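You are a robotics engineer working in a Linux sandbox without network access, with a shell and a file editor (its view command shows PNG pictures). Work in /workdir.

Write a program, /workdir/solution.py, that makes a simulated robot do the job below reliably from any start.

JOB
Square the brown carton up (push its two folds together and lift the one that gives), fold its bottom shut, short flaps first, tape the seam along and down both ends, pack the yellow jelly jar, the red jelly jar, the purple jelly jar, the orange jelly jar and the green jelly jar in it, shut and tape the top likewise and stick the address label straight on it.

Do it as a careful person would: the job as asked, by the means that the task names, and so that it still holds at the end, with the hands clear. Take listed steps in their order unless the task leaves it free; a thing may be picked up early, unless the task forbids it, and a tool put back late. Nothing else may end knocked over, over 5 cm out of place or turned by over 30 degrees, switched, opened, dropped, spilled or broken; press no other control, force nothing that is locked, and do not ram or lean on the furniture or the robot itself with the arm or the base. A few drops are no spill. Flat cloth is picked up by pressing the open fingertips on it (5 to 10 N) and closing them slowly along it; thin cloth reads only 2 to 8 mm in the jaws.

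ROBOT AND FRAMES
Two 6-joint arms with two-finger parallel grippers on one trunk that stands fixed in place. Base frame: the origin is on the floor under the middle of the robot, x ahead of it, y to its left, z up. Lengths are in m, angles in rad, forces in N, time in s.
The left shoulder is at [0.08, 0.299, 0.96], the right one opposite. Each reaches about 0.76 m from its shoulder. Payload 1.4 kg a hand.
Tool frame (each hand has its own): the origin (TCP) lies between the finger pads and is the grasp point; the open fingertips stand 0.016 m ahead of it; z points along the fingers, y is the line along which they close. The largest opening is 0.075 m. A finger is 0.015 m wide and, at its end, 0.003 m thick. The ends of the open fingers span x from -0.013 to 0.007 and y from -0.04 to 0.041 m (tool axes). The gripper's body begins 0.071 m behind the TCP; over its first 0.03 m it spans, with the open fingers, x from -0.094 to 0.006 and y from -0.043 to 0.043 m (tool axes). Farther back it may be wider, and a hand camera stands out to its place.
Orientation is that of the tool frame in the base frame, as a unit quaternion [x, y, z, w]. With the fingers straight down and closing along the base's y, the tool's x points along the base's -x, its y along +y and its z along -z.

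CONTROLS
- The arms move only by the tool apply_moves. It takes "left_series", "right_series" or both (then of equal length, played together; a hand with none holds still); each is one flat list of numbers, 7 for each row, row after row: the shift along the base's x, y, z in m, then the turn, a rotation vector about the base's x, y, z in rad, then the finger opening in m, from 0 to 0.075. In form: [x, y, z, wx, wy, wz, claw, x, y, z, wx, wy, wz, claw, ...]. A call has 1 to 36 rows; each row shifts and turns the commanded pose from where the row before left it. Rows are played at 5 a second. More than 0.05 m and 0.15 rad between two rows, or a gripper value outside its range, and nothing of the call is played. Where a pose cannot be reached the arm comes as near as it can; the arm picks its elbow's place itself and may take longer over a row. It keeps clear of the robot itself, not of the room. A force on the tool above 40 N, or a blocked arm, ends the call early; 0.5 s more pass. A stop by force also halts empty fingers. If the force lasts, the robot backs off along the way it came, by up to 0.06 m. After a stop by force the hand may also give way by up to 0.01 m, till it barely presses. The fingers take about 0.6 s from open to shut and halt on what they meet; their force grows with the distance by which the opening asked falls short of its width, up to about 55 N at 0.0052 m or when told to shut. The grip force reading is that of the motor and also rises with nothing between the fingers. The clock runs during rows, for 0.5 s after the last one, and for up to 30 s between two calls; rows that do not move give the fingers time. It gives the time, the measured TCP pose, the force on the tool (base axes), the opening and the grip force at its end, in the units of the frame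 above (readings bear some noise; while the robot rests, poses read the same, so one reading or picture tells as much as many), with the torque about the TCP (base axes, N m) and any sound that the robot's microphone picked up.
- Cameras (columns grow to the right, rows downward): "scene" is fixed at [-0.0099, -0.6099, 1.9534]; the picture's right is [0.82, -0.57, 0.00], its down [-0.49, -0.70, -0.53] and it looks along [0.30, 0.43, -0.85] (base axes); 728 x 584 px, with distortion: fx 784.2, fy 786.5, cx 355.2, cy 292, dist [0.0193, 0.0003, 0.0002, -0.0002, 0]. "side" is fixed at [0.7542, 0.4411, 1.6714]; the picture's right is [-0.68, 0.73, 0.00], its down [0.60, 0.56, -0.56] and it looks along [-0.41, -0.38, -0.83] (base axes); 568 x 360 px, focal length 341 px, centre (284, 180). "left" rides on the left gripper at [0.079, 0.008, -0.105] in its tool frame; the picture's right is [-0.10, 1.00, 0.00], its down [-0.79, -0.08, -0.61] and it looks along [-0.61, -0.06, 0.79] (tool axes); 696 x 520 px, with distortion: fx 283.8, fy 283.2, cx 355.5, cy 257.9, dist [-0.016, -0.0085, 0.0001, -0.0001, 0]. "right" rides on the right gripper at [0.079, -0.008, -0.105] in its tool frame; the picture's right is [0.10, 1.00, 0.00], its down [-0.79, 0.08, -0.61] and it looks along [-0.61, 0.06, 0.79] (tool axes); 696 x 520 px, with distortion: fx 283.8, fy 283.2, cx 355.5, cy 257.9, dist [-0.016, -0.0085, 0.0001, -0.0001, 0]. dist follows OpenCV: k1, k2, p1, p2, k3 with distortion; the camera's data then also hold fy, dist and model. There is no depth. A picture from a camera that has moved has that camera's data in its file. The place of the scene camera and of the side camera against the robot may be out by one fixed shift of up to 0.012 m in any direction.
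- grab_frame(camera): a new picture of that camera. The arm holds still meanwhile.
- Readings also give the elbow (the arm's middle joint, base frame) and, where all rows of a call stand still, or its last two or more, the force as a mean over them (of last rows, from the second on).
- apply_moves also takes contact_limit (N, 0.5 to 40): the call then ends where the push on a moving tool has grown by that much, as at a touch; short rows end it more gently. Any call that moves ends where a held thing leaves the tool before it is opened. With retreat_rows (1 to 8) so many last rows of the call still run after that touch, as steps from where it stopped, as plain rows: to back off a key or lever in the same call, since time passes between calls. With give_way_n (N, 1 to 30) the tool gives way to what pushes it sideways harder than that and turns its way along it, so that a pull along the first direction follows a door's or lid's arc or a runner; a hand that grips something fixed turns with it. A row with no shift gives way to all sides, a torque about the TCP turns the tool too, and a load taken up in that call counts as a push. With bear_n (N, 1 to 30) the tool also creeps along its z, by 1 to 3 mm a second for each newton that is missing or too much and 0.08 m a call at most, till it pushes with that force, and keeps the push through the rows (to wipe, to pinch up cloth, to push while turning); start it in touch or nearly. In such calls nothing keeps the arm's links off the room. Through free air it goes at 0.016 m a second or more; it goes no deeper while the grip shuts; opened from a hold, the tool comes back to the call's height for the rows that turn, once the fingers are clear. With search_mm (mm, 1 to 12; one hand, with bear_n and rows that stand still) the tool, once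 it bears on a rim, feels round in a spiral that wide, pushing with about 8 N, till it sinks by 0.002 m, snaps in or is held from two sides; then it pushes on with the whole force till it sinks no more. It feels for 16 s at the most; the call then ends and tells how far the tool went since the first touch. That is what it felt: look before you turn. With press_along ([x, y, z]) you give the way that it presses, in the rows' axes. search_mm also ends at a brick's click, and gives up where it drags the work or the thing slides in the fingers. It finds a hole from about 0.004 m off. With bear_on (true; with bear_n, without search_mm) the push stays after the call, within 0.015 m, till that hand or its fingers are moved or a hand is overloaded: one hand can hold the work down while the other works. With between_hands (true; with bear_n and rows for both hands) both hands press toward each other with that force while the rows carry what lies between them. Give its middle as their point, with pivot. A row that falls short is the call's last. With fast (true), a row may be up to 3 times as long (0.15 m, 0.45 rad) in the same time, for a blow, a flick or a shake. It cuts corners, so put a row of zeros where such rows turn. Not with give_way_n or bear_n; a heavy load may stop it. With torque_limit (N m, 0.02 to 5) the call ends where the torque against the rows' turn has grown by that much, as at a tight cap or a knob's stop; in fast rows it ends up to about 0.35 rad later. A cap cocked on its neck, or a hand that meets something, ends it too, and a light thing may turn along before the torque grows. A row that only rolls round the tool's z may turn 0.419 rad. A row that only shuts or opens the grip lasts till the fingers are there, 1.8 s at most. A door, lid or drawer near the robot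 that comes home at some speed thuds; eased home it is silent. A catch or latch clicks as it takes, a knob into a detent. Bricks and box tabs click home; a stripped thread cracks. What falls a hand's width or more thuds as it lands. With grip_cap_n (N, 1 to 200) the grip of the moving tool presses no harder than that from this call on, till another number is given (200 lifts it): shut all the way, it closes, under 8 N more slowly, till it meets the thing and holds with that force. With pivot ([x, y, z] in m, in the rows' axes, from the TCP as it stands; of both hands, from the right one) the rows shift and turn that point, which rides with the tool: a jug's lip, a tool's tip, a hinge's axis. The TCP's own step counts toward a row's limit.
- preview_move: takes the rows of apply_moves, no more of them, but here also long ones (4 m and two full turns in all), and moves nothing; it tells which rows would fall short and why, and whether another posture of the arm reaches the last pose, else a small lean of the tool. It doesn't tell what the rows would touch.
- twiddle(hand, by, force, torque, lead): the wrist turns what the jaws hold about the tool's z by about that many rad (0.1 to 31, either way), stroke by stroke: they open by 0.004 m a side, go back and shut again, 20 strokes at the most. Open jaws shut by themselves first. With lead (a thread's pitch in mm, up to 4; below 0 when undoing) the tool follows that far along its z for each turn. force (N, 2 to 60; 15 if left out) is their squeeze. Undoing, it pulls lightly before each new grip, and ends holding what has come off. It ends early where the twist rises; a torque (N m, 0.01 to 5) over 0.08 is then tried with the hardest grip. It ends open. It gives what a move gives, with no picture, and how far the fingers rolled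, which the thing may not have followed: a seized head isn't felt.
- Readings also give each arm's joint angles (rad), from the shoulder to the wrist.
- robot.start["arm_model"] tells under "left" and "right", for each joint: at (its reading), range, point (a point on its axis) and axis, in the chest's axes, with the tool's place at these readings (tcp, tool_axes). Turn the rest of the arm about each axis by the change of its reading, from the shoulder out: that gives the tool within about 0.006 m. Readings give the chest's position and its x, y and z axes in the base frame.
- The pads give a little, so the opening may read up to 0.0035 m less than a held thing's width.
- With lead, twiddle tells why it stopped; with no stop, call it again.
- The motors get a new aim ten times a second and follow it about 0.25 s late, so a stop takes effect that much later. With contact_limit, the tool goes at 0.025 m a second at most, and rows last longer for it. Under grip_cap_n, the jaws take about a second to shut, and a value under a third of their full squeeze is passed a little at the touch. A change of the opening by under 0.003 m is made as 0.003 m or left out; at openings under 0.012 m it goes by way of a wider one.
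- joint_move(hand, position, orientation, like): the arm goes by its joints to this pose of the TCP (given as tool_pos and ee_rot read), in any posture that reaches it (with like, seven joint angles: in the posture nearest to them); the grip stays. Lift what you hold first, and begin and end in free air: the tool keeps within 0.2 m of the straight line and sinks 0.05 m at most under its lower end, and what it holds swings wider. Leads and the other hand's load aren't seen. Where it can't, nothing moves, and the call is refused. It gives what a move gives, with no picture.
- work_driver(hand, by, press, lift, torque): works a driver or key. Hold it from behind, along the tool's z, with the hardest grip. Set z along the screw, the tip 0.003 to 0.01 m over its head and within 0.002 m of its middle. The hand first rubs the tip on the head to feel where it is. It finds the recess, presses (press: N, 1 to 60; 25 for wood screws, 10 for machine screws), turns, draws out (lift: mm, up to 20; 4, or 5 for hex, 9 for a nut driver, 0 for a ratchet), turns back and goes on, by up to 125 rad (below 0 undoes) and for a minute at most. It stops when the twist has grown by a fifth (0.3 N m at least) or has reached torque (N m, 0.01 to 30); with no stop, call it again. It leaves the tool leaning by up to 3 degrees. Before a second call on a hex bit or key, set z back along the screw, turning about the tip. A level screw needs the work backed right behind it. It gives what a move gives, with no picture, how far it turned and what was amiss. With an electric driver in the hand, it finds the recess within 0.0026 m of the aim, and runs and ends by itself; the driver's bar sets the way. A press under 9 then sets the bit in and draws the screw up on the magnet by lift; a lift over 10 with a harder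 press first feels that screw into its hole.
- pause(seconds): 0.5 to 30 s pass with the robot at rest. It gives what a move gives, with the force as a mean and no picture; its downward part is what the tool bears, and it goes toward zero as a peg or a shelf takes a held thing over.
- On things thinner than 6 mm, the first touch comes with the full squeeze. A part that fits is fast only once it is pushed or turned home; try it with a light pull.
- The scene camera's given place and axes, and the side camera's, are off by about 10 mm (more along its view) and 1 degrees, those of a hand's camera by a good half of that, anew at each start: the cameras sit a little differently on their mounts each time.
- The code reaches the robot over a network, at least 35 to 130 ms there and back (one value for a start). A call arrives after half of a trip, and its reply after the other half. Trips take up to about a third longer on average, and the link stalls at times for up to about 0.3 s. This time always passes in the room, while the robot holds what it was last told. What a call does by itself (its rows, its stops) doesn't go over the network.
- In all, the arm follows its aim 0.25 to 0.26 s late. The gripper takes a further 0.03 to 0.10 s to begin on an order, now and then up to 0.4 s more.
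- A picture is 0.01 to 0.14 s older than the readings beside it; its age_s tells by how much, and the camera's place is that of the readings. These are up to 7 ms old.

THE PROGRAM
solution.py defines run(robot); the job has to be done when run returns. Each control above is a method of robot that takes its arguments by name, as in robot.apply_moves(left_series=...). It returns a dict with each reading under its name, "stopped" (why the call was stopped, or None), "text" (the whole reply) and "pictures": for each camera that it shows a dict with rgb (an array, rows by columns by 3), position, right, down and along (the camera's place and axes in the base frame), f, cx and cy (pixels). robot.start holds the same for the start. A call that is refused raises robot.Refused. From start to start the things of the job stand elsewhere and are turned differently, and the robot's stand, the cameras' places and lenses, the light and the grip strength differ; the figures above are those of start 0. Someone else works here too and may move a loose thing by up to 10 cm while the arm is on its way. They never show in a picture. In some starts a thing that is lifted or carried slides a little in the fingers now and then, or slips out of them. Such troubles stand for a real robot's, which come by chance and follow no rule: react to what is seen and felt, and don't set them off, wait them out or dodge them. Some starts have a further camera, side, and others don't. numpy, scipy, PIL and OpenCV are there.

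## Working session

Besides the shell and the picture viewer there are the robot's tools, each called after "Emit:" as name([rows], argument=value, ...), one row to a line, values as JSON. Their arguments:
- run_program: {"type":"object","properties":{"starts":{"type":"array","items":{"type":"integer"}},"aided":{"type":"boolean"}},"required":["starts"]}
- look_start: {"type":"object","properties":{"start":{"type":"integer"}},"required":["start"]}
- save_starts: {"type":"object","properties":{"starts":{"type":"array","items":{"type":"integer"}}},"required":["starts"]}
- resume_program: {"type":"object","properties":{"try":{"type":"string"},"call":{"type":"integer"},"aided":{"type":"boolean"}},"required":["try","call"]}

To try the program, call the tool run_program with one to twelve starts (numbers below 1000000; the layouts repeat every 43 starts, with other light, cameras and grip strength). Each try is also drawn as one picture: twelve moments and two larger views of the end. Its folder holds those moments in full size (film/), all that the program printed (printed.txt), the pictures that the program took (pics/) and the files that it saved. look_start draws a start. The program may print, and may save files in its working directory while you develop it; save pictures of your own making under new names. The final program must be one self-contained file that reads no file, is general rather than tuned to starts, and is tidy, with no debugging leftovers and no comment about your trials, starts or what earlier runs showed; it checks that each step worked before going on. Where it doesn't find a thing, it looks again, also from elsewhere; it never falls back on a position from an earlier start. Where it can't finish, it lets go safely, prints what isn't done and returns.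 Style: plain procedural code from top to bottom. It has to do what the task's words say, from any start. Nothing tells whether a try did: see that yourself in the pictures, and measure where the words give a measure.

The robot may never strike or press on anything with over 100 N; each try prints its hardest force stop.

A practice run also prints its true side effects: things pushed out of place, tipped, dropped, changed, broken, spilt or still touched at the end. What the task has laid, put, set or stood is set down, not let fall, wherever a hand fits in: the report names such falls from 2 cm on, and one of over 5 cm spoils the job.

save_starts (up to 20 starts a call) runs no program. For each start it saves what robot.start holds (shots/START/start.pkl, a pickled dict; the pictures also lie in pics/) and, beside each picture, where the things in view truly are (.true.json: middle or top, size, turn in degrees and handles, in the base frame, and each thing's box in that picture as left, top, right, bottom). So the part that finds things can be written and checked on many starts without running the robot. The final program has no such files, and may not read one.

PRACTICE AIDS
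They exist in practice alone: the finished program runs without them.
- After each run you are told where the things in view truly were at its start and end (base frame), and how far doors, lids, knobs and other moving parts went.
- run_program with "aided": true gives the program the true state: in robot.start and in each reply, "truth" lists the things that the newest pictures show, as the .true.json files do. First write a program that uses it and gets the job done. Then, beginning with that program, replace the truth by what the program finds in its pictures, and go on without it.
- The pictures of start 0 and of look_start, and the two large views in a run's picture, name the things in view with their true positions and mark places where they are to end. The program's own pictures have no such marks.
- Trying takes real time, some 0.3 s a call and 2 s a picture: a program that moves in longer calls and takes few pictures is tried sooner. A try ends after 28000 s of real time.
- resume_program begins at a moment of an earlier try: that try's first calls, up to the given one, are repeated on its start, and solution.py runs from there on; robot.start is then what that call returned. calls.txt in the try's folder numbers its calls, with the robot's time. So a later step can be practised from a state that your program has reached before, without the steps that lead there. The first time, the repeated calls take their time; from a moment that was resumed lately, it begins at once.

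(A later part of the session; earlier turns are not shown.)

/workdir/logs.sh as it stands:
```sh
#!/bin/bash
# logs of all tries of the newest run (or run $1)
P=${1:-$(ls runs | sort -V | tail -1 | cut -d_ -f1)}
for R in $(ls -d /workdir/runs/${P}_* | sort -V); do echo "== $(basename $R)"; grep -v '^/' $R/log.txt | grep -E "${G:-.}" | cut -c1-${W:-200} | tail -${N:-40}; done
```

Emit:
run_program(starts=[53,56,61,65,68,69,70,71,73,74,75,76], aided=true)

```text
start 53: the program ran to its end; ended at 1072 s after 727 calls; force stops 0; side effects: none; picture: runs/129_start53/film.png
truly, at the start (base frame, m): brown carton middle [0.465, 0.047, 0.742], turned -96.0 degrees; jelly jar middle [0.398, 0.305, 0.772], turned -22.0 degrees; brown carton inside top [0.421, 0.052, 0.818], turned -96.0 degrees; jelly jar middle [0.511, 0.502, 0.772], turned 117.0 degrees; jelly jar middle [0.392, 0.499, 0.772], turned -81.0 degrees; jelly jar middle [0.561, -0.433, 0.772], turned -18.0 degrees; jelly jar middle [0.432, -0.482, 0.772], turned -1.0 degrees; address label middle [0.584, 0.342, 0.815], turned -86.0 degrees; brown carton right bottom flap middle [0.362, -0.129, 0.744], turned to -0.0 degrees (shut 90.0, open 0.0); red tape gun middle [0.563, -0.27, 0.769], turned -4.0 degrees; brown carton right wall middle [0.447, -0.137, 0.744], turned to 2.0 degrees (shut 90.0, open 0.0); brown carton back bottom flap middle [0.362, -0.093, 0.751], turned to 0.0 degrees (shut 90.0, open 0.0); brown carton back wall middle [0.45, -0.102, 0.751], turned to 178.0 degrees (shut 90.0, open 0.0); parcel twine middle [0.66, -0.44, 0.778], turned -90.0 degrees; brown carton back top flap middle [0.539, -0.111, 0.751], turned to 0.0 degrees (shut 90.0, open 0.0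); label feeder middle [0.61, 0.343, 0.777], turned -86.0 degrees
truly, at the end (base frame, m): brown carton middle [0.502, -0.024, 0.792], turned -122.0 degrees; jelly jar middle [0.466, 0.093, 0.78], turned -148.0 degrees; brown carton inside top [0.437, 0.016, 0.748], turned -122.0 degrees; jelly jar middle [0.39, -0.033, 0.78], turned 72.0 degrees; jelly jar middle [0.424, 0.031, 0.776], turned 123.0 degrees; jelly jar middle [0.455, -0.043, 0.78], turned 42.0 degrees; jelly jar middle [0.491, 0.027, 0.779], turned 171.0 degrees; address label middle [0.584, 0.342, 0.815], turned -86.0 degrees; brown carton back top flap middle [0.374, 0.063, 0.881], turned to -1.4 degrees (shut 90.0, open 0.0); brown carton left top flap middle [0.478, 0.086, 0.857], turned to 62.8 degrees (shut 90.0, open 0.0); brown carton back wall middle [0.375, 0.062, 0.792], turned to 87.6 degrees (shut 90.0, open 0.0); brown carton right wall middle [0.379, -0.076, 0.792], turned to 92.4 degrees (shut 90.0, open 0.0); brown carton right top flap middle [0.401, -0.045, 0.841], turned to 87.6 degrees (shut 90.0, open 0.0); brown carton left wall middle [0.497, 0.114, 0.792], turned to 92.4 degrees (shut 90.0, open 0.0); brown carton front top flap middle [0.496, -0.021, 0.881], turned to 10.5 degrees (shut 90.0, open 0.0); brown carton back bottom flap middle [0.407, 0.042, 0.742], turned to 90.0 degrees (shut 90.0, open 0.0)
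truly, parts that move: brown carton right bottom flap turns from 90 (shut) to 0 (open) degrees: -0 at the start, -1.5 to 100.8 on the way, 89.7 at the end; brown carton right wall turns from 90 (shut) to 0 (open) degrees: 2 at the start, 2 to 92.5 on the way, 92.4 at the end; brown carton back bottom flap turns from 90 (shut) to 0 (open) degrees: 0 at the start, -13.3 to 90.3 on the way, 90 at the end; brown carton back wall turns from 90 (shut) to 0 (open) degrees: 178 at the start, 70.6 to 178 on the way, 87.6 at the end; brown carton back top flap turns from 90 (shut) to 0 (open) degrees: 0 at the start, -6.5 to 0.5 on the way, -1.4 at the end; brown carton left bottom flap turns from 90 (shut) to 0 (open) degrees: 0 at the start, 0 to 99.5 on the way, 89.7 at the end; brown carton right top flap turns from 90 (shut) to 0 (open) degrees: -0 at the start, -0 to 109.7 on the way, 87.6 at the end; brown carton left wall turns from 90 (shut) to 0 (open) degrees: 2 at the start, 2 to 109.4 on the way, 92.4 at the end
shut and tape: the far flap is jammed
shut and tape: the carton is not to be seen
shut and tape: the carton is not to be seen
shut and tape: the carton is not to be seen
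shut and tape: the carton is not to be seen

start 56: the program ran to its end; ended at 1400 s after 933 calls; force stops 0; side effects: none; picture: runs/129_start56/film.png
truly, at the start (base frame, m): brown carton middle [0.495, -0.015, 0.742], turned -90.0 degrees; jelly jar middle [0.442, 0.396, 0.772], turned 54.0 degrees; brown carton inside top [0.45, -0.015, 0.818], turned -90.0 degrees; jelly jar middle [0.482, 0.197, 0.772], turned 25.0 degrees; jelly jar middle [0.594, 0.333, 0.772], turned 154.0 degrees; jelly jar middle [0.408, -0.604, 0.772], turned -163.0 degrees; jelly jar middle [0.573, -0.525, 0.772], turned 169.0 degrees; address label middle [0.59, 0.205, 0.815], turned -90.0 degrees; red tape gun middle [0.539, -0.403, 0.769], turned 5.0 degrees; brown carton right bottom flap middle [0.41, -0.2, 0.744], turned to -0.0 degrees (shut 90.0, open 0.0); gift tag box middle [0.62, 0.435, 0.755], turned -82.0 degrees; brown carton back bottom flap middle [0.406, -0.165, 0.751], turned to 0.0 degrees (shut 90.0, open 0.0)
truly, at the end (base frame, m): brown carton middle [0.539, -0.143, 0.792], turned -162.0 degrees; jelly jar middle [0.583, -0.031, 0.78], turned -121.0 degrees; brown carton inside top [0.515, -0.07, 0.748], turned -162.0 degrees; jelly jar middle [0.437, -0.081, 0.78], turned 80.0 degrees; jelly jar middle [0.509, -0.055, 0.776], turned -110.0 degrees; jelly jar middle [0.49, -0.123, 0.779], turned -83.0 degrees; jelly jar middle [0.557, -0.104, 0.779], turned -61.0 degrees; address label middle [0.507, -0.046, 0.846], turned -75.0 degrees; brown carton right top flap middle [0.442, -0.092, 0.839], turned to 89.9 degrees (shut 90.0, open 0.0); brown carton right wall middle [0.406, -0.105, 0.792], turned to 88.3 degrees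 (shut 90.0, open 0.0); brown carton front top flap middle [0.527, -0.106, 0.843], turned to 89.7 degrees (shut 90.0, open 0.0); brown carton back top flap middle [0.499, -0.034, 0.843], turned to 90.2 degrees (shut 90.0, open 0.0); red tape gun middle [0.54, -0.406, 0.769], turned 3.0 degrees; brown carton front bottom flap middle [0.527, -0.106, 0.742], turned to 90.0 degrees (shut 90.0, open 0.0); brown carton back wall middle [0.487, 0.002, 0.792], turned to 91.7 degrees (shut 90.0, open 0.0); label feeder middle [0.616, 0.205, 0.777], turned -90.0 degrees
truly, parts that move: brown carton right bottom flap turns from 90 (shut) to 0 (open) degrees: -0 at the start, -1.6 to 102.7 on the way, 89.7 at the end; brown carton back bottom flap turns from 90 (shut) to 0 (open) degrees: 0 at the start, -12.5 to 90.3 on the way, 90 at the end; brown carton back wall turns from 90 (shut) to 0 (open) degrees: 178 at the start, 71.4 to 178 on the way, 91.7 at the end; brown carton right wall turns from 90 (shut) to 0 (open) degrees: 2 at the start, 2 to 92.2 on the way, 88.3 at the end; brown carton right top flap turns from 90 (shut) to 0 (open) degrees: -0 at the start, -0 to 109.7 on the way, 89.9 at the end; brown carton back top flap turns from 90 (shut) to 0 (open) degrees: 0 at the start, -6.7 to 90.3 on the way, 90.2 at the end; brown carton left bottom flap turns from 90 (shut) to 0 (open) degrees: 0 at the start, 0 to 101.2 on the way, 89.7 at the end; brown carton front bottom flap turns from 90 (shut) to 0 (open) degrees: 0 at the start, -9.7 to 90.3 on the way, 90 at the end
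pack jar: a move was stopped (stopped in row 5 (right hand): the held thing left the tool; the commanded pose is now the measured one)

start 61: the program ran to its end; ended at 1368 s after 904 calls; force stops 0; side effects: none; picture: runs/129_start61/film.png
truly, at the start (base frame, m): brown carton middle [0.476, 0.061, 0.742], turned -101.0 degrees; jelly jar middle [0.454, 0.469, 0.772], turned 47.0 degrees; brown carton inside top [0.432, 0.069, 0.818], turned -101.0 degrees; jelly jar middle [0.387, 0.294, 0.772], turned 142.0 degrees; jelly jar middle [0.348, 0.422, 0.772], turned 175.0 degrees; jelly jar middle [0.38, -0.513, 0.772], turned -171.0 degrees; jelly jar middle [0.514, -0.45, 0.772], turned 83.0 degrees; address label middle [0.585, 0.27, 0.815], turned -75.0 degrees; brown carton left bottom flap middle [0.399, 0.111, 0.748], turned to 0.0 degrees (shut 90.0, open 0.0); brown carton front bottom flap middle [0.388, 0.078, 0.742], turned to 0.0 degrees (shut 90.0, open 0.0); brown carton left wall middle [0.482, 0.095, 0.748], turned to 2.0 degrees (shut 90.0, open 0.0); red tape gun middle [0.505, -0.316, 0.769], turned 0.0 degrees; label feeder middle [0.61, 0.277, 0.777], turned -75.0 degrees; brown carton left top flap middle [0.566, 0.079, 0.748], turned to 0.0 degrees (shut 90.0, open 0.0); brown carton back bottom flap middle [0.36, -0.069, 0.751], turned to 0.0 degrees (shut 90.0, open 0.0); parcel twine middle [0.61, -0.49, 0.778], turned -90.0 degrees
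truly, at the end (base frame, m): brown carton middle [0.502, -0.099, 0.792], turned -157.0 degrees; jelly jar middle [0.532, 0.013, 0.78], turned -172.0 degrees; jelly jar middle [0.395, -0.043, 0.78], turned -153.0 degrees; jelly jar middle [0.463, -0.012, 0.776], turned 12.0 degrees; jelly jar middle [0.449, -0.084, 0.78], turned -34.0 degrees; address label middle [0.457, -0.004, 0.845], turned -69.0 degrees; brown carton right top flap middle [0.402, -0.058, 0.839], turned to 89.9 degrees (shut 90.0, open 0.0); brown carton right wall middle [0.367, -0.073, 0.792], turned to 88.5 degrees (shut 90.0, open 0.0); brown carton front top flap middle [0.487, -0.064, 0.843], turned to 90.2 degrees (shut 90.0, open 0.0); red tape gun middle [0.507, -0.318, 0.769], turned 2.0 degrees; brown carton back wall middle [0.438, 0.04, 0.792], turned to 91.5 degrees (shut 90.0, open 0.0); brown carton back top flap middle [0.453, 0.005, 0.843], turned to 90.2 degrees (shut 90.0, open 0.0); brown carton front bottom flap middle [0.487, -0.064, 0.742], turned to 90.0 degrees (shut 90.0, open 0.0); label feeder middle [0.61, 0.277, 0.777], turned -75.0 degrees; brown carton left top flap middle [0.538, -0.001, 0.839], turned to 89.9 degrees (shut 90.0, open 0.0); brown carton back bottom flap middle [0.453, 0.005, 0.742], turned to 90.0 degrees (shut 90.0, open 0.0)
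truly, parts that move: brown carton left bottom flap turns from 90 (shut) to 0 (open) degrees: 0 at the start, 0 to 101.9 on the way, 89.7 at the end; brown carton front bottom flap turns from 90 (shut) to 0 (open) degrees: 0 at the start, -10.4 to 90.3 on the way, 90 at the end; brown carton left wall turns from 90 (shut) to 0 (open) degrees: 2 at the start, 2 to 109.2 on the way, 88.5 at the end; brown carton left top flap turns from 90 (shut) to 0 (open) degrees: 0 at the start, -1.3 to 106 on the way, 89.9 at the end; brown carton back bottom flap turns from 90 (shut) to 0 (open) degrees: 0 at the start, -12.8 to 90.3 on the way, 90 at the end; brown carton right bottom flap turns from 90 (shut) to 0 (open) degrees: -0 at the start, -1.6 to 103.3 on the way, 89.7 at the end; brown carton right wall turns from 90 (shut) to 0 (open) degrees: 2 at the start, 2 to 91.6 on the way, 88.5 at the end; brown carton right top flap turns from 90 (shut) to 0 (open) degrees: -0 at the start, -0 to 109.7 on the way, 89.9 at the end
shut and tape: the carton is not to be seen
pack jar: the left hand has no hold of the jar

start 65: the program ran to its end; ended at 1822 s after 1209 calls; force stops 0; side effects: none; picture: runs/129_start65/film.png
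truly, at the start (base frame, m): brown carton middle [0.485, 0.113, 0.742], turned -85.0 degrees; jelly jar middle [0.428, 0.39, 0.772], turned -73.0 degrees; brown carton inside top [0.441, 0.109, 0.818], turned -85.0 degrees; jelly jar middle [0.382, 0.307, 0.772], turned -140.0 degrees; jelly jar middle [0.537, 0.424, 0.772], turned -63.0 degrees; jelly jar middle [0.445, -0.355, 0.772], turned -151.0 degrees; jelly jar middle [0.419, -0.45, 0.772], turned -61.0 degrees; address label middle [0.648, 0.364, 0.815], turned -88.0 degrees; red tape gun middle [0.516, -0.215, 0.769], turned 10.0 degrees; brown carton right bottom flap middle [0.418, -0.079, 0.744], turned to -0.0 degrees (shut 90.0, open 0.0); parcel twine middle [0.66, -0.44, 0.778], turned -90.0 degrees; brown carton back bottom flap middle [0.41, -0.044, 0.751], turned to 0.0 degrees (shut 90.0, open 0.0)
truly, at the end (base frame, m): brown carton middle [0.523, -0.075, 0.792], turned -154.0 degrees; jelly jar middle [0.55, 0.041, 0.78], turned 71.0 degrees; brown carton inside top [0.489, -0.006, 0.748], turned -154.0 degrees; jelly jar middle [0.417, -0.025, 0.78], turned -19.0 degrees; jelly jar middle [0.48, 0.01, 0.776], turned 54.0 degrees; jelly jar middle [0.531, -0.033, 0.779], turned 80.0 degrees; address label middle [0.476, 0.021, 0.846], turned -65.0 degrees; brown carton right top flap middle [0.422, -0.038, 0.839], turned to 89.9 degrees (shut 90.0, open 0.0); brown carton right wall middle [0.387, -0.055, 0.792], turned to 88.9 degrees (shut 90.0, open 0.0); brown carton front top flap middle [0.506, -0.041, 0.843], turned to 90.2 degrees (shut 90.0, open 0.0); brown carton back wall middle [0.453, 0.062, 0.792], turned to 91.1 degrees (shut 90.0, open 0.0); red tape gun middle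 [0.557, -0.209, 0.769], turned 11.0 degrees; brown carton back top flap middle [0.47, 0.028, 0.843], turned to 90.2 degrees (shut 90.0, open 0.0); brown carton front bottom flap middle [0.506, -0.041, 0.742], turned to 90.0 degrees (shut 90.0, open 0.0); brown carton left top flap middle [0.555, 0.025, 0.839], turned to 89.9 degrees (shut 90.0, open 0.0); brown carton back bottom flap middle [0.47, 0.028, 0.742], turned to 90.0 degrees (shut 90.0, open 0.0)
truly, parts that move: brown carton right bottom flap turns from 90 (shut) to 0 (open) degrees: -0 at the start, -1.1 to 104.3 on the way, 89.7 at the end; brown carton back bottom flap turns from 90 (shut) to 0 (open) degrees: 0 at the start, -15 to 90.3 on the way, 90 at the end; brown carton left bottom flap turns from 90 (shut) to 0 (open) degrees: 0 at the start, 0 to 98.2 on the way, 89.7 at the end; brown carton left wall turns from 90 (shut) to 0 (open) degrees: 2 at the start, 2 to 107.8 on the way, 88.9 at the end; brown carton front bottom flap turns from 90 (shut) to 0 (open) degrees: 0 at the start, -10.4 to 90.3 on the way, 90 at the end; brown carton left top flap turns from 90 (shut) to 0 (open) degrees: 0 at the start, -1.3 to 103.1 on the way, 89.9 at the end; brown carton right wall turns from 90 (shut) to 0 (open) degrees: 2 at the start, 2 to 96.3 on the way, 88.9 at the end; brown carton back wall turns from 90 (shut) to 0 (open) degrees: 178 at the start, 72.2 to 178 on the way, 91.1 at the end
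pack jar: the left hand has no hold of the jar
pack jar: a move was stopped (stopped in row 5 (left hand): the held thing left the tool; the commanded pose is now the measured one)
shut and tape: the tape was not laid in one piece
shut and tape: the tape was not laid in one piece

start 68: the program ran to its end; ended at 1300 s after 868 calls; force stops 0; side effects: none; picture: runs/129_start68/film.png
truly, at the start (base frame, m): brown carton middle [0.473, 0.059, 0.742], turned -102.0 degrees; jelly jar middle [0.414, 0.297, 0.772], turned -71.0 degrees; brown carton inside top [0.43, 0.068, 0.818], turned -102.0 degrees; jelly jar middle [0.471, 0.462, 0.772], turned 170.0 degrees; jelly jar middle [0.637, 0.431, 0.772], turned -23.0 degrees; jelly jar middle [0.404, -0.411, 0.772], turned 81.0 degrees; jelly jar middle [0.436, -0.522, 0.772], turned 11.0 degrees; address label middle [0.621, 0.292, 0.815], turned -100.0 degrees; brown carton left bottom flap middle [0.397, 0.11, 0.748], turned to 0.0 degrees (shut 90.0, open 0.0); brown carton front bottom flap middle [0.386, 0.077, 0.742], turned to 0.0 degrees (shut 90.0, open 0.0); brown carton left wall middle [0.48, 0.093, 0.748], turned to 2.0 degrees (shut 90.0, open 0.0); brown carton left top flap middle [0.563, 0.076, 0.748], turned to 0.0 degrees (shut 90.0, open 0.0); brown carton back bottom flap middle [0.356, -0.07, 0.751], turned to 0.0 degrees (shut 90.0, open 0.0); brown carton front top flap middle [0.56, 0.041, 0.742], turned to 0.0 degrees (shut 90.0, open 0.0); label feeder middle [0.647, 0.287, 0.777], turned -100.0 degrees; red tape gun middle [0.55, -0.293, 0.769], turned -2.0 degrees
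truly, at the end (base frame, m): brown carton middle [0.52, -0.102, 0.792], turned -158.0 degrees; jelly jar middle [0.555, 0.01, 0.78], turned 154.0 degrees; jelly jar middle [0.415, -0.048, 0.78], turned 132.0 degrees; jelly jar middle [0.487, -0.018, 0.776], turned -133.0 degrees; jelly jar middle [0.472, -0.087, 0.779], turned -158.0 degrees; jelly jar middle [0.545, -0.059, 0.779], turned 115.0 degrees; address label middle [0.48, -0.009, 0.845], turned -68.0 degrees; brown carton right top flap middle [0.421, -0.058, 0.839], turned to 89.9 degrees (shut 90.0, open 0.0); brown carton right wall middle [0.386, -0.073, 0.792], turned to 88.2 degrees (shut 90.0, open 0.0); brown carton front top flap middle [0.506, -0.066, 0.843], turned to 89.9 degrees (shut 90.0, open 0.0); brown carton back wall middle [0.459, 0.039, 0.792], turned to 91.8 degrees (shut 90.0, open 0.0); brown carton back top flap middle [0.473, 0.004, 0.843], turned to 90.2 degrees (shut 90.0, open 0.0); red tape gun middle [0.554, -0.296, 0.769], turned 0.0 degrees; brown carton left top flap middle [0.558, -0.005, 0.839], turned to 89.9 degrees (shut 90.0, open 0.0); brown carton back bottom flap middle [0.473, 0.004, 0.742], turned to 90.0 degrees (shut 90.0, open 0.0); label feeder middle [0.647, 0.287, 0.777], turned -100.0 degrees
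truly, parts that move: brown carton left bottom flap turns from 90 (shut) to 0 (open) degrees: 0 at the start, 0 to 106 on the way, 89.7 at the end; brown carton front bottom flap turns from 90 (shut) to 0 (open) degrees: 0 at the start, -7.7 to 90.3 on the way, 90 at the end; brown carton left wall turns from 90 (shut) to 0 (open) degrees: 2 at the start, 2 to 109 on the way, 88.2 at the end; brown carton left top flap turns from 90 (shut) to 0 (open) degrees: 0 at the start, -1.3 to 106 on the way, 89.9 at the end; brown carton back bottom flap turns from 90 (shut) to 0 (open) degrees: 0 at the start, -12.8 to 90.3 on the way, 90 at the end; brown carton front top flap turns from 90 (shut) to 0 (open) degrees: 0 at the start, -8.6 to 90.3 on the way, 89.9 at the end; brown carton right bottom flap turns from 90 (shut) to 0 (open) degrees: -0 at the start, -1.6 to 102.4 on the way, 89.7 at the end; brown carton right wall turns from 90 (shut) to 0 (open) degrees: 2 at the start, 2 to 109 on the way, 88.2 at the end

start 69: the program ran to its end; ended at 1380 s after 885 calls; force stops 0; side effects: none; picture: runs/129_start69/film.png
truly, at the start (base frame, m): brown carton middle [0.449, 0.043, 0.742], turned -92.0 degrees; jelly jar middle [0.45, 0.22, 0.772], turned -59.0 degrees; brown carton inside top [0.404, 0.044, 0.818], turned -92.0 degrees; jelly jar middle [0.401, 0.385, 0.772], turned 28.0 degrees; jelly jar middle [0.536, 0.366, 0.772], turned 88.0 degrees; jelly jar middle [0.425, -0.44, 0.772], turned 123.0 degrees; jelly jar middle [0.543, -0.566, 0.772], turned -47.0 degrees; address label middle [0.624, 0.265, 0.815], turned -103.0 degrees; red tape gun middle [0.524, -0.295, 0.769], turned 5.0 degrees; brown carton right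 bottom flap middle [0.359, -0.14, 0.744], turned to -0.0 degrees (shut 90.0, open 0.0); brown carton back bottom flap middle [0.356, -0.105, 0.751], turned to 0.0 degrees (shut 90.0, open 0.0); brown carton right wall middle [0.444, -0.142, 0.744], turned to 2.0 degrees (shut 90.0, open 0.0); brown carton back wall middle [0.445, -0.107, 0.751], turned to 178.0 degrees (shut 90.0, open 0.0); parcel twine middle [0.66, -0.54, 0.778], turned -90.0 degrees
truly, at the end (base frame, m): brown carton middle [0.505, -0.096, 0.792], turned -161.0 degrees; jelly jar middle [0.547, 0.016, 0.78], turned 4.0 degrees; brown carton inside top [0.479, -0.023, 0.748], turned -161.0 degrees; jelly jar middle [0.404, -0.034, 0.78], turned 34.0 degrees; jelly jar middle [0.476, -0.01, 0.776], turned -170.0 degrees; jelly jar middle [0.456, -0.077, 0.779], turned -115.0 degrees; jelly jar middle [0.531, -0.051, 0.779], turned -159.0 degrees; address label middle [0.471, 0.003, 0.845], turned -71.0 degrees; brown carton right top flap middle [0.408, -0.047, 0.839], turned to 89.9 degrees (shut 90.0, open 0.0); brown carton right wall middle [0.372, -0.06, 0.792], turned to 88.9 degrees (shut 90.0, open 0.0); brown carton front top flap middle [0.492, -0.06, 0.843], turned to 90.1 degrees (shut 90.0, open 0.0); red tape gun middle [0.526, -0.294, 0.769], turned 5.0 degrees; brown carton back top flap middle [0.464, 0.012, 0.843], turned to 90.2 degrees (shut 90.0, open 0.0); brown carton back wall middle [0.452, 0.048, 0.792], turned to 91.1 degrees (shut 90.0, open 0.0); brown carton front bottom flap middle [0.492, -0.06, 0.742], turned to 90.0 degrees (shut 90.0, open 0.0); brown carton left top flap middle [0.548, 0.0, 0.839], turned to 89.9 degrees (shut 90.0, open 0.0)
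truly, parts that move: brown carton right bottom flap turns from 90 (shut) to 0 (open) degrees: -0 at the start, -1.6 to 101.5 on the way, 89.7 at the end; brown carton back bottom flap turns from 90 (shut) to 0 (open) degrees: 0 at the start, -12.7 to 90.3 on the way, 90 at the end; brown carton right wall turns from 90 (shut) to 0 (open) degrees: 2 at the start, 2 to 94.7 on the way, 88.9 at the end; brown carton back wall turns from 90 (shut) to 0 (open) degrees: 178 at the start, 68.1 to 178 on the way, 91.1 at the end; brown carton left bottom flap turns from 90 (shut) to 0 (open) degrees: 0 at the start, 0 to 104.8 on the way, 89.7 at the end; brown carton right top flap turns from 90 (shut) to 0 (open) degrees: -0 at the start, -0 to 109.7 on the way, 89.9 at the end; brown carton back top flap turns from 90 (shut) to 0 (open) degrees: 0 at the start, -6.3 to 90.3 on the way, 90.2 at the end; brown carton left wall turns from 90 (shut) to 0 (open) degrees: 2 at the start, 2 to 111.9 on the way, 88.9 at the end

start 70: the program ran to its end; ended at 1453 s after 927 calls; force stops 0; side effects: none; picture: runs/129_start70/film.png
truly, at the start (base frame, m): brown carton middle [0.455, 0.019, 0.742], turned -60.0 degrees; jelly jar middle [0.39, 0.271, 0.772], turned -80.0 degrees; brown carton inside top [0.416, -0.003, 0.818], turned -60.0 degrees; jelly jar middle [0.398, 0.397, 0.772], turned 87.0 degrees; jelly jar middle [0.499, 0.501, 0.772], turned 13.0 degrees; jelly jar middle [0.405, -0.492, 0.772], turned -24.0 degrees; jelly jar middle [0.523, -0.496, 0.772], turned 59.0 degrees; address label middle [0.53, 0.321, 0.815], turned -92.0 degrees; brown carton left wall middle [0.437, 0.05, 0.748], turned to 2.0 degrees (shut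 90.0, open 0.0); brown carton left bottom flap middle [0.364, 0.007, 0.748], turned to 0.0 degrees (shut 90.0, open 0.0); label feeder middle [0.556, 0.32, 0.777], turned -92.0 degrees; brown carton left top flap middle [0.51, 0.093, 0.748], turned to 0.0 degrees (shut 90.0, open 0.0); brown carton front bottom flap middle [0.378, -0.026, 0.742], turned to 0.0 degrees (shut 90.0, open 0.0); brown carton front top flap middle [0.532, 0.064, 0.742], turned to 0.0 degrees (shut 90.0, open 0.0); brown carton right bottom flap middle [0.475, -0.183, 0.744], turned to -0.0 degrees (shut 90.0, open 0.0); brown carton back bottom flap middle [0.454, -0.155, 0.751], turned to 0.0 degrees (shut 90.0, open 0.0)
truly, at the end (base frame, m): brown carton middle [0.521, -0.117, 0.792], turned -163.0 degrees; jelly jar middle [0.569, -0.008, 0.78], turned -176.0 degrees; jelly jar middle [0.421, -0.052, 0.78], turned 67.0 degrees; jelly jar middle [0.493, -0.03, 0.776], turned 120.0 degrees; jelly jar middle [0.468, -0.098, 0.78], turned 178.0 degrees; jelly jar middle [0.542, -0.082, 0.779], turned 105.0 degrees; address label middle [0.488, -0.017, 0.845], turned -74.0 degrees; brown carton right top flap middle [0.426, -0.064, 0.839], turned to 89.9 degrees (shut 90.0, open 0.0); brown carton right wall middle [0.39, -0.076, 0.792], turned to 88.3 degrees (shut 90.0, open 0.0); brown carton front top flap middle [0.51, -0.08, 0.843], turned to 90.0 degrees (shut 90.0, open 0.0); label feeder middle [0.557, 0.32, 0.777], turned -92.0 degrees; brown carton back top flap middle [0.484, -0.008, 0.843], turned to 90.2 degrees (shut 90.0, open 0.0); brown carton back wall middle [0.473, 0.029, 0.792], turned to 91.7 degrees (shut 90.0, open 0.0); red tape gun middle [0.574, -0.3, 0.769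], turned -6.0 degrees; brown carton left top flap middle [0.568, -0.024, 0.839], turned to 89.9 degrees (shut 90.0, open 0.0); brown carton back bottom flap middle [0.484, -0.008, 0.742], turned to 90.0 degrees (shut 90.0, open 0.0)
truly, parts that move: brown carton left wall turns from 90 (shut) to 0 (open) degrees: 2 at the start, 2 to 111.2 on the way, 88.3 at the end; brown carton left bottom flap turns from 90 (shut) to 0 (open) degrees: 0 at the start, 0 to 100.6 on the way, 89.7 at the end; brown carton left top flap turns from 90 (shut) to 0 (open) degrees: 0 at the start, -0.6 to 106.4 on the way, 89.9 at the end; brown carton front bottom flap turns from 90 (shut) to 0 (open) degrees: 0 at the start, -8.9 to 90.3 on the way, 90 at the end; brown carton front top flap turns from 90 (shut) to 0 (open) degrees: 0 at the start, -10.9 to 90.3 on the way, 90 at the end; brown carton right bottom flap turns from 90 (shut) to 0 (open) degrees: -0 at the start, -1.5 to 102.3 on the way, 89.7 at the end; brown carton back bottom flap turns from 90 (shut) to 0 (open) degrees: 0 at the start, -8.7 to 90.3 on the way, 90 at the end; brown carton back wall turns from 90 (shut) to 0 (open) degrees: 178 at the start, 68.8 to 178 on the way, 91.7 at the end
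square carton: the left hand has no hold of the jar
pack jar: the orange jar does not go in

start 71: the program ran to its end; ended at 1525 s after 1049 calls; force stops 0; side effects: none; picture: runs/129_start71/film.png
truly, at the start (base frame, m): brown carton middle [0.495, -0.015, 0.742], turned -90.0 degrees; jelly jar middle [0.677, 0.011, 0.772], turned 97.0 degrees; brown carton inside top [0.45, -0.015, 0.818], turned -90.0 degrees; jelly jar middle [0.425, 0.348, 0.772], turned -2.0 degrees; jelly jar middle [0.51, 0.275, 0.772], turned 42.0 degrees; jelly jar middle [0.583, -0.571, 0.772], turned -176.0 degrees; jelly jar middle [0.451, -0.539, 0.772], turned -126.0 degrees; address label middle [0.59, 0.205, 0.815], turned -90.0 degrees; red tape gun middle [0.539, -0.403, 0.769], turned 5.0 degrees; brown carton right bottom flap middle [0.41, -0.2, 0.744], turned to -0.0 degrees (shut 90.0, open 0.0); brown carton back bottom flap middle [0.406, -0.165, 0.751], turned to 0.0 degrees (shut 90.0, open 0.0); gift tag box middle [0.62, 0.435, 0.755], turned -82.0 degrees; brown carton back wall middle [0.495, -0.165, 0.751], turned to 178.0 degrees (shut 90.0, open 0.0)
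truly, at the end (base frame, m): brown carton middle [0.55, -0.124, 0.792], turned -157.0 degrees; jelly jar middle [0.497, -0.112, 0.78], turned 103.0 degrees; brown carton inside top [0.52, -0.054, 0.748], turned -157.0 degrees; jelly jar middle [0.58, -0.008, 0.78], turned -145.0 degrees; jelly jar middle [0.445, -0.07, 0.78], turned -145.0 degrees; jelly jar middle [0.565, -0.084, 0.779], turned 26.0 degrees; jelly jar middle [0.5, -0.017, 0.776], turned 144.0 degrees; address label middle [0.507, -0.028, 0.845], turned -67.0 degrees; brown carton right top flap middle [0.45, -0.083, 0.839], turned to 89.9 degrees (shut 90.0, open 0.0); brown carton right wall middle [0.415, -0.098, 0.792], turned to 88.4 degrees (shut 90.0, open 0.0); brown carton front top flap middle [0.535, -0.089, 0.843], turned to 89.8 degrees (shut 90.0, open 0.0); brown carton back top flap middle [0.501, -0.02, 0.843], turned to 90.2 degrees (shut 90.0, open 0.0); red tape gun middle [0.541, -0.407, 0.769], turned 6.0 degrees; brown carton front bottom flap middle [0.535, -0.089, 0.742], turned to 90.0 degrees (shut 90.0, open 0.0); brown carton back wall middle [0.486, 0.015, 0.792], turned to 91.6 degrees (shut 90.0, open 0.0); brown carton left top flap middle [0.586, -0.026, 0.839], turned to 89.8 degrees (shut 90.0, open 0.0)
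truly, parts that move: brown carton right bottom flap turns from 90 (shut) to 0 (open) degrees: -0 at the start, -0 to 104.5 on the way, 89.7 at the end; brown carton back bottom flap turns from 90 (shut) to 0 (open) degrees: 0 at the start, -11.2 to 90.3 on the way, 90 at the end; brown carton back wall turns from 90 (shut) to 0 (open) degrees: 178 at the start, 71.4 to 178 on the way, 91.6 at the end; brown carton right wall turns from 90 (shut) to 0 (open) degrees: 2 at the start, 2 to 93.7 on the way, 88.4 at the end; brown carton right top flap turns from 90 (shut) to 0 (open) degrees: -0 at the start, -0 to 109.7 on the way, 89.9 at the end; brown carton back top flap turns from 90 (shut) to 0 (open) degrees: 0 at the start, -7.4 to 90.3 on the way, 90.2 at the end; brown carton left bottom flap turns from 90 (shut) to 0 (open) degrees: 0 at the start, -0.1 to 100.5 on the way, 89.7 at the end; brown carton front bottom flap turns from 90 (shut) to 0 (open) degrees: 0 at the start, -9.8 to 90.3 on the way, 90 at the end
pack jar: a move was stopped (stopped in row 5 (right hand): the held thing left the tool; the commanded pose is now the measured one)
pack jar: the yellow is not to be seen

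start 73: the program ran to its end; ended at 1386 s after 896 calls; force stops 0; side effects: none; picture: runs/129_start73/film.png
truly, at the start (base frame, m): brown carton middle [0.484, 0.188, 0.742], turned -96.0 degrees; jelly jar middle [0.513, 0.559, 0.772], turned -98.0 degrees; brown carton inside top [0.44, 0.193, 0.818], turned -96.0 degrees; jelly jar middle [0.383, 0.359, 0.772], turned -68.0 degrees; jelly jar middle [0.508, 0.445, 0.772], turned -71.0 degrees; jelly jar middle [0.433, -0.356, 0.772], turned -9.0 degrees; jelly jar middle [0.514, -0.422, 0.772], turned -127.0 degrees; address label middle [0.638, 0.385, 0.815], turned -103.0 degrees; brown carton left bottom flap middle [0.403, 0.232, 0.748], turned to 0.0 degrees (shut 90.0, open 0.0); brown carton front bottom flap middle [0.396, 0.197, 0.742], turned to 0.0 degrees (shut 90.0, open 0.0); brown carton left wall middle [0.488, 0.223, 0.748], turned to 2.0 degrees (shut 90.0, open 0.0); brown carton back bottom flap middle [0.381, 0.048, 0.751], turned to 0.0 degrees (shut 90.0, open 0.0); brown carton left top flap middle [0.572, 0.215, 0.748], turned to 0.0 degrees (shut 90.0, open 0.0); brown carton front top flap middle [0.573, 0.18, 0.742], turned to 0.0 degrees (shut 90.0, open 0.0); brown carton right bottom flap middle [0.382, 0.013, 0.744], turned to -0.0 degrees (shut 90.0, open 0.0); brown carton back wall middle [0.469, 0.039, 0.751], turned to 178.0 degrees (shut 90.0, open 0.0)
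truly, at the end (base frame, m): brown carton middle [0.527, -0.108, 0.792], turned -158.0 degrees; jelly jar middle [0.559, 0.004, 0.78], turned -16.0 degrees; brown carton inside top [0.499, -0.037, 0.748], turned -158.0 degrees; jelly jar middle [0.422, -0.053, 0.78], turned -79.0 degrees; jelly jar middle [0.494, -0.022, 0.776], turned 72.0 degrees; jelly jar middle [0.476, -0.093, 0.78], turned 17.0 degrees; jelly jar middle [0.549, -0.064, 0.779], turned -59.0 degrees; address label middle [0.487, -0.012, 0.847], turned -68.0 degrees; brown carton right top flap middle [0.428, -0.065, 0.839], turned to 89.9 degrees (shut 90.0, open 0.0); brown carton right wall middle [0.393, -0.08, 0.792], turned to 88.2 degrees (shut 90.0, open 0.0); brown carton front top flap middle [0.513, -0.073, 0.843], turned to 89.6 degrees (shut 90.0, open 0.0); brown carton back wall middle [0.466, 0.032, 0.792], turned to 91.8 degrees (shut 90.0, open 0.0); red tape gun middle [0.546, -0.23, 0.769], turned 6.0 degrees; brown carton back top flap middle [0.48, -0.003, 0.843], turned to 90.2 degrees (shut 90.0, open 0.0); brown carton left top flap middle [0.565, -0.011, 0.839], turned to 89.9 degrees (shut 90.0, open 0.0); brown carton back bottom flap middle [0.48, -0.003, 0.742], turned to 90.0 degrees (shut 90.0, open 0.0)
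truly, parts that move: brown carton left bottom flap turns from 90 (shut) to 0 (open) degrees: 0 at the start, 0 to 100.4 on the way, 89.7 at the end; brown carton front bottom flap turns from 90 (shut) to 0 (open) degrees: 0 at the start, -9.6 to 90.3 on the way, 90 at the end; brown carton left wall turns from 90 (shut) to 0 (open) degrees: 2 at the start, 2 to 109.2 on the way, 88.2 at the end; brown carton back bottom flap turns from 90 (shut) to 0 (open) degrees: 0 at the start, -13.5 to 90.3 on the way, 90 at the end; brown carton left top flap turns from 90 (shut) to 0 (open) degrees: 0 at the start, -1.3 to 104.4 on the way, 89.9 at the end; brown carton front top flap turns from 90 (shut) to 0 (open) degrees: 0 at the start, -8.9 to 90.3 on the way, 89.6 at the end; brown carton right bottom flap turns from 90 (shut) to 0 (open) degrees: -0 at the start, -1.6 to 102.5 on the way, 89.7 at the end; brown carton back wall turns from 90 (shut) to 0 (open) degrees: 178 at the start, 70.8 to 178 on the way, 91.8 at the end
pack jar: the orange jar does not go in

start 74: the program ran to its end; ended at 1810 s after 1155 calls; force stops 0; side effects: none; picture: runs/129_start74/film.png
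truly, at the start (base frame, m): brown carton middle [0.475, 0.134, 0.742], turned -62.0 degrees; jelly jar middle [0.388, 0.313, 0.772], turned -133.0 degrees; brown carton inside top [0.436, 0.113, 0.818], turned -62.0 degrees; jelly jar middle [0.505, 0.564, 0.772], turned -158.0 degrees; jelly jar middle [0.455, 0.438, 0.772], turned 78.0 degrees; jelly jar middle [0.414, -0.473, 0.772], turned -64.0 degrees; jelly jar middle [0.571, -0.388, 0.772], turned 41.0 degrees; address label middle [0.609, 0.344, 0.815], turned -70.0 degrees; brown carton front bottom flap middle [0.397, 0.092, 0.742], turned to 0.0 degrees (shut 90.0, open 0.0); brown carton back bottom flap middle [0.468, -0.04, 0.751], turned to 0.0 degrees (shut 90.0, open 0.0); brown carton left bottom flap middle [0.384, 0.125, 0.748], turned to 0.0 degrees (shut 90.0, open 0.0); brown carton left wall middle [0.459, 0.165, 0.748], turned to 2.0 degrees (shut 90.0, open 0.0); brown carton back wall middle [0.546, 0.002, 0.751], turned to 178.0 degrees (shut 90.0, open 0.0); red tape gun middle [0.52, -0.228, 0.769], turned 3.0 degrees; brown carton left top flap middle [0.534, 0.206, 0.748], turned to 0.0 degrees (shut 90.0, open 0.0); brown carton front top flap middle [0.554, 0.176, 0.742], turned to 0.0 degrees (shut 90.0, open 0.0)
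truly, at the end (base frame, m): brown carton middle [0.528, -0.099, 0.792], turned -158.0 degrees; jelly jar middle [0.559, 0.013, 0.78], turned 67.0 degrees; brown carton inside top [0.499, -0.028, 0.748], turned -158.0 degrees; jelly jar middle [0.421, -0.043, 0.78], turned 104.0 degrees; jelly jar middle [0.491, -0.016, 0.776], turned -98.0 degrees; jelly jar middle [0.475, -0.085, 0.78], turned 146.0 degrees; jelly jar middle [0.542, -0.061, 0.779], turned 72.0 degrees; address label middle [0.488, -0.001, 0.846], turned -70.0 degrees; brown carton right top flap middle [0.428, -0.055, 0.839], turned to 89.9 degrees (shut 90.0, open 0.0); brown carton right wall middle [0.393, -0.07, 0.792], turned to 88.3 degrees (shut 90.0, open 0.0); brown carton front top flap middle [0.513, -0.063, 0.843], turned to 90.2 degrees (shut 90.0, open 0.0); red tape gun middle [0.526, -0.227, 0.769], turned 3.0 degrees; brown carton back wall middle [0.466, 0.042, 0.792], turned to 91.7 degrees (shut 90.0, open 0.0); brown carton back top flap middle [0.48, 0.007, 0.843], turned to 90.2 degrees (shut 90.0, open 0.0); brown carton front bottom flap middle [0.513, -0.063, 0.742], turned to 90.0 degrees (shut 90.0, open 0.0); label feeder middle [0.633, 0.352, 0.777], turned -70.0 degrees
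truly, parts that move: brown carton front bottom flap turns from 90 (shut) to 0 (open) degrees: 0 at the start, -9.1 to 90.3 on the way, 90 at the end; brown carton back bottom flap turns from 90 (shut) to 0 (open) degrees: 0 at the start, -8.4 to 90.3 on the way, 90 at the end; brown carton left bottom flap turns from 90 (shut) to 0 (open) degrees: 0 at the start, 0 to 97.4 on the way, 89.7 at the end; brown carton left wall turns from 90 (shut) to 0 (open) degrees: 2 at the start, 2 to 110.5 on the way, 88.3 at the end; brown carton back wall turns from 90 (shut) to 0 (open) degrees: 178 at the start, 69.5 to 178 on the way, 91.7 at the end; brown carton left top flap turns from 90 (shut) to 0 (open) degrees: 0 at the start, -0.7 to 103.3 on the way, 89.9 at the end; brown carton front top flap turns from 90 (shut) to 0 (open) degrees: 0 at the start, -10.2 to 90.3 on the way, 90.2 at the end; brown carton right bottom flap turns from 90 (shut) to 0 (open) degrees: -0 at the start, -1.6 to 103 on the way, 89.7 at the end
shut and tape: the far flap is jammed
shut and tape: the carton is not to be seen
turn over: the carton is still upside down
turn over: the carton is still upside down
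pack jar: the orange jar does not go in

start 75: the program ran to its end; ended at 458 s after 330 calls; force stops 0; side effects: none; picture: runs/129_start75/film.png
truly, at the start (base frame, m): brown carton middle [0.432, 0.056, 0.742], turned -68.0 degrees; jelly jar middle [0.43, 0.285, 0.772], turned -72.0 degrees; brown carton inside top [0.39, 0.039, 0.818], turned -68.0 degrees; jelly jar middle [0.404, 0.444, 0.772], turned 50.0 degrees; jelly jar middle [0.412, 0.53, 0.772], turned -27.0 degrees; jelly jar middle [0.482, -0.46, 0.772], turned 65.0 degrees; jelly jar middle [0.401, -0.42, 0.772], turned -105.0 degrees; address label middle [0.584, 0.335, 0.815], turned -98.0 degrees; brown carton right bottom flap middle [0.422, -0.147, 0.744], turned to -0.0 degrees (shut 90.0, open 0.0); brown carton back bottom flap middle [0.405, -0.116, 0.751], turned to 0.0 degrees (shut 90.0, open 0.0); red tape gun middle [0.591, -0.276, 0.769], turned 11.0 degrees; parcel twine middle [0.66, -0.44, 0.778], turned -90.0 degrees; brown carton right wall middle [0.501, -0.116, 0.744], turned to 2.0 degrees (shut 90.0, open 0.0); brown carton back wall middle [0.488, -0.083, 0.751], turned to 178.0 degrees (shut 90.0, open 0.0)
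truly, at the end (base frame, m): brown carton middle [0.385, 0.062, 0.866], turned -130.0 degrees; jelly jar middle [0.43, 0.285, 0.772], turned -72.0 degrees; brown carton inside top [0.444, 0.014, 0.911], turned -130.0 degrees; jelly jar middle [0.404, 0.444, 0.772], turned 50.0 degrees; jelly jar middle [0.412, 0.53, 0.772], turned -27.0 degrees; jelly jar middle [0.482, -0.46, 0.772], turned 65.0 degrees; jelly jar middle [0.401, -0.42, 0.772], turned -105.0 degrees; address label middle [0.584, 0.335, 0.815], turned -98.0 degrees; brown carton front bottom flap middle [0.384, 0.063, 0.955], turned to -1.5 degrees (shut 90.0, open 0.0); brown carton right wall middle [0.371, -0.075, 0.866], turned to 87.4 degrees (shut 90.0, open 0.0); brown carton right bottom flap middle [0.396, -0.047, 0.914], turned to 87.9 degrees (shut 90.0, open 0.0); brown carton left bottom flap middle [0.489, 0.07, 0.924], turned to 72.6 degrees (shut 90.0, open 0.0); brown carton front top flap middle [0.381, 0.066, 0.777], turned to -9.0 degrees (shut 90.0, open 0.0); brown carton left wall middle [0.513, 0.097, 0.866], turned to 87.4 degrees (shut 90.0, open 0.0); brown carton right top flap middle [0.371, -0.075, 0.781], turned to 1.1 degrees (shut 90.0, open 0.0); brown carton left top flap middle [0.514, 0.097, 0.781], turned to -0.8 degrees (shut 90.0, open 0.0)
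truly, parts that move: brown carton right bottom flap turns from 90 (shut) to 0 (open) degrees: -0 at the start, -0.1 to 102.6 on the way, 87.9 at the end; brown carton back bottom flap turns from 90 (shut) to 0 (open) degrees: 0 at the start, -7.6 to 50.9 on the way, 17 at the end; brown carton right wall turns from 90 (shut) to 0 (open) degrees: 2 at the start, 2 to 111.6 on the way, 87.4 at the end; brown carton back wall turns from 90 (shut) to 0 (open) degrees: 178 at the start, 68.4 to 178 on the way, 92.6 at the end; brown carton left wall turns from 90 (shut) to 0 (open) degrees: 2 at the start, 2 to 111.6 on the way, 87.4 at the end; brown carton left top flap turns from 90 (shut) to 0 (open) degrees: 0 at the start, -0.8 to 0 on the way, -0.8 at the end; brown carton left bottom flap turns from 90 (shut) to 0 (open) degrees: 0 at the start, -0.5 to 104.1 on the way, 72.6 at the end; brown carton front top flap turns from 90 (shut) to 0 (open) degrees: 0 at the start, -17.6 to 1.8 on the way, -9 at the end
shut and tape: the far flap is jammed
shut and tape: a move was stopped (out of reach)
shut and tape: a move was stopped (out of reach)
shut and tape: a move was stopped (out of reach)
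shut and tape: a move was stopped (out of reach)

start 76: the program ran to its end; ended at 1476 s after 990 calls; force stops 0; side effects: none; picture: runs/129_start76/film.png
truly, at the start (base frame, m): brown carton middle [0.495, 0.035, 0.742], turned -90.0 degrees; jelly jar middle [0.475, 0.199, 0.772], turned -62.0 degrees; brown carton inside top [0.45, 0.035, 0.818], turned -90.0 degrees; jelly jar middle [0.49, 0.288, 0.772], turned 64.0 degrees; jelly jar middle [0.432, 0.436, 0.772], turned 33.0 degrees; jelly jar middle [0.415, -0.455, 0.772], turned -102.0 degrees; jelly jar middle [0.446, -0.557, 0.772], turned -29.0 degrees; address label middle [0.59, 0.255, 0.815], turned -90.0 degrees; red tape gun middle [0.539, -0.353, 0.769], turned 5.0 degrees; brown carton right bottom flap middle [0.41, -0.15, 0.744], turned to -0.0 degrees (shut 90.0, open 0.0); brown carton back bottom flap middle [0.406, -0.115, 0.751], turned to 0.0 degrees (shut 90.0, open 0.0); gift tag box middle [0.62, 0.485, 0.755], turned -82.0 degrees; brown carton right wall middle [0.495, -0.15, 0.744], turned to 2.0 degrees (shut 90.0, open 0.0); parcel twine middle [0.66, -0.54, 0.778], turned -90.0 degrees
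truly, at the end (base frame, m): brown carton middle [0.527, -0.16, 0.792], turned -163.0 degrees; jelly jar middle [0.572, -0.051, 0.78], turned 89.0 degrees; brown carton inside top [0.505, -0.086, 0.748], turned -163.0 degrees; jelly jar middle [0.429, -0.094, 0.78], turned 43.0 degrees; jelly jar middle [0.499, -0.07, 0.776], turned -150.0 degrees; jelly jar middle [0.481, -0.141, 0.779], turned -3.0 degrees; jelly jar middle [0.555, -0.12, 0.779], turned 51.0 degrees; address label middle [0.494, -0.063, 0.845], turned -74.0 degrees; brown carton right top flap middle [0.433, -0.107, 0.839], turned to 89.9 degrees (shut 90.0, open 0.0); brown carton right wall middle [0.396, -0.118, 0.792], turned to 88.4 degrees (shut 90.0, open 0.0); brown carton front top flap middle [0.516, -0.123, 0.843], turned to 90.1 degrees (shut 90.0, open 0.0); brown carton back top flap middle [0.491, -0.05, 0.843], turned to 90.2 degrees (shut 90.0, open 0.0); red tape gun middle [0.538, -0.355, 0.769], turned 5.0 degrees; brown carton front bottom flap middle [0.516, -0.123, 0.742], turned to 90.0 degrees (shut 90.0, open 0.0); brown carton back wall middle [0.48, -0.013, 0.792], turned to 91.6 degrees (shut 90.0, open 0.0); brown carton left top flap middle [0.574, -0.066, 0.839], turned to 89.9 degrees (shut 90.0, open 0.0)
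truly, parts that move: brown carton right bottom flap turns from 90 (shut) to 0 (open) degrees: -0 at the start, -0 to 106.5 on the way, 89.7 at the end; brown carton back bottom flap turns from 90 (shut) to 0 (open) degrees: 0 at the start, -8.1 to 90.3 on the way, 90 at the end; brown carton right wall turns from 90 (shut) to 0 (open) degrees: 2 at the start, 2 to 96.9 on the way, 88.4 at the end; brown carton back wall turns from 90 (shut) to 0 (open) degrees: 178 at the start, 70.3 to 178 on the way, 91.6 at the end; brown carton right top flap turns from 90 (shut) to 0 (open) degrees: -0 at the start, -0 to 109.7 on the way, 89.9 at the end; brown carton left bottom flap turns from 90 (shut) to 0 (open) degrees: 0 at the start, 0 to 102.3 on the way, 89.7 at the end; brown carton front bottom flap turns from 90 (shut) to 0 (open) degrees: 0 at the start, -10.3 to 90.3 on the way, 90 at the end; brown carton left wall turns from 90 (shut) to 0 (open) degrees: 2 at the start, 2 to 109.7 on the way, 88.4 at the end
shut and tape: a flap did not fold
pack jar: the orange jar does not go in
shut and tape: the carton is not to be seen
```

```bash
cd /workdir; rm -rf runs/129_*/pics; du -sh runs
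for r in runs/129_*; do echo "$r $(grep -c sagged $r/log.txt) $(grep -c 'joint_move' $r/log.txt)"; done | tr '\n' ';'; echo; G="TROUBLE" W=190 ./logs.sh 129 | sed 's/ < persist.*//; s/play:[0-9]* < play:[0-9]* < move_both:[0-9]* < //'
```

```text
586M	runs
runs/129_start53 0 0;runs/129_start56 0 0;runs/129_start61 0 0;runs/129_start65 0 0;runs/129_start68 0 0;runs/129_start69 0 0;runs/129_start70 0 0;runs/129_start71 0 0;runs/129_start73 0 0;runs/129_start74 0 0;runs/129_start75 0 0;runs/129_start76 0 0;
== 129_start53
625: TROUBLE shut and tape: the far flap is jammed turn_far_flap:213 < bend_long_flaps:228 < fold_shut:99 < shut_and_tape:110
648: TROUBLE shut and tape: the carton is not to be seen see_carton:72 < fold_short_flaps:82 < fold_shut:95 < shut_and_tape:110
672: TROUBLE shut and tape: the carton is not to be seen see_carton:72 < fold_short_flaps:82 < fold_shut:95 < shut_and_tape:110
695: TROUBLE shut and tape: the carton is not to be seen see_carton:72 < fold_short_flaps:82 < fold_shut:95 < shut_and_tape:110
719: TROUBLE shut and tape: the carton is not to be seen see_carton:72 < fold_short_flaps:82 < fold_shut:95 < shut_and_tape:110
== 129_start56
561: TROUBLE pack jar: a move was stopped (stopped in row 5 (right hand): the held thing left the tool; the commanded pose is now the measured one) move:
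== 129_start61
141: TROUBLE shut and tape: the carton is not to be seen see_carton:72 < change_holding_hand:153 < fold_short_flaps:85 < fold_shut:95 < shut_and_tape:110
494: TROUBLE pack jar: the left hand has no hold of the jar check_jar:31 < take_jar:47 < pack_jar:140
== 129_start65
467: TROUBLE pack jar: the left hand has no hold of the jar check_jar:31 < take_jar:47 < pack_jar:140
526: TROUBLE pack jar: a move was stopped (stopped in row 5 (left hand): the held thing left the tool; the commanded pose is now the measured one) move:2
861: TROUBLE shut and tape: the tape was not laid in one piece tape_right_half:221 < shut_and_tape:111
1042: TROUBLE shut and tape: the tape was not laid in one piece tape_left_half:245 < shut_and_tape:116
== 129_start68
== 129_start69
== 129_start70
49: TROUBLE square carton: the left hand has no hold of the jar check_jar:31 < take_jar:47 < park_jar:108 < clear_the_way:125 < square_carton:70
530: TROUBLE pack jar: the orange jar does not go in pack_jar:149
== 129_start71
406: TROUBLE pack jar: a move was stopped (stopped in row 5 (right hand): the held thing left the tool; the commanded pose is now the measured one) move:
463: TROUBLE pack jar: the yellow is not to be seen seek:40 < see_thing:49 < approach:62 < take_jar:41 < park_jar:108 < pack_jar:137
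== 129_start73
514: TROUBLE pack jar: the orange jar does not go in pack_jar:149
== 129_start74
206: TROUBLE shut and tape: the far flap is jammed turn_far_flap:213 < bend_long_flaps:228 < fold_shut:99 < shut_and_tape:110
255: TROUBLE shut and tape: the carton is not to be seen see_carton:72 < change_holding_hand:153 < fold_short_flaps:85 < fold_shut:95 < shut_and_tape:110
540: TROUBLE turn over: the carton is still upside down turn_over:136
571: TROUBLE turn over: the carton is still upside down turn_over:136
742: TROUBLE pack jar: the orange jar does not go in pack_jar:149
== 129_start75
193: TROUBLE shut and tape: the far flap is jammed turn_far_flap:213 < bend_long_flaps:228 < fold_shut:99 < shut_and_tape:110
225: TROUBLE shut and tape: a move was stopped (out of reach) move:227 < turn_far_flap:211 < bend_long_flaps:228 < fold_shut:99 < shut_and_tape:110 < per
250: TROUBLE shut and tape: a move was stopped (out of reach) move:227 < press_short_flaps:202 < fold_shut:97 < shut_and_tape:110
283: TROUBLE shut and tape: a move was stopped (out of reach) move:227 < turn_far_flap:211 < bend_long_flaps:228 < fold_shut:99 < shut_and_tape:110 < per
318: TROUBLE shut and tape: a move was stopped (out of reach) move:227 < turn_far_flap:211 < bend_long_flaps:228 < fold_shut:99 < shut_and_tape:110 < per
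== 129_start76
132: TROUBLE shut and tape: a flap did not fold fold:55 < bend_left_flap:140 < fold_short_flaps:83 < fold_shut:95 < shut_and_tape:110
542: TROUBLE pack jar: the orange jar does not go in pack_jar:149
819: TROUBLE shut and tape: the carton is not to be seen see_carton:72 < push_carton:183 < make_room:209 < tape_left_half:231 < shut_and_tape:116
```

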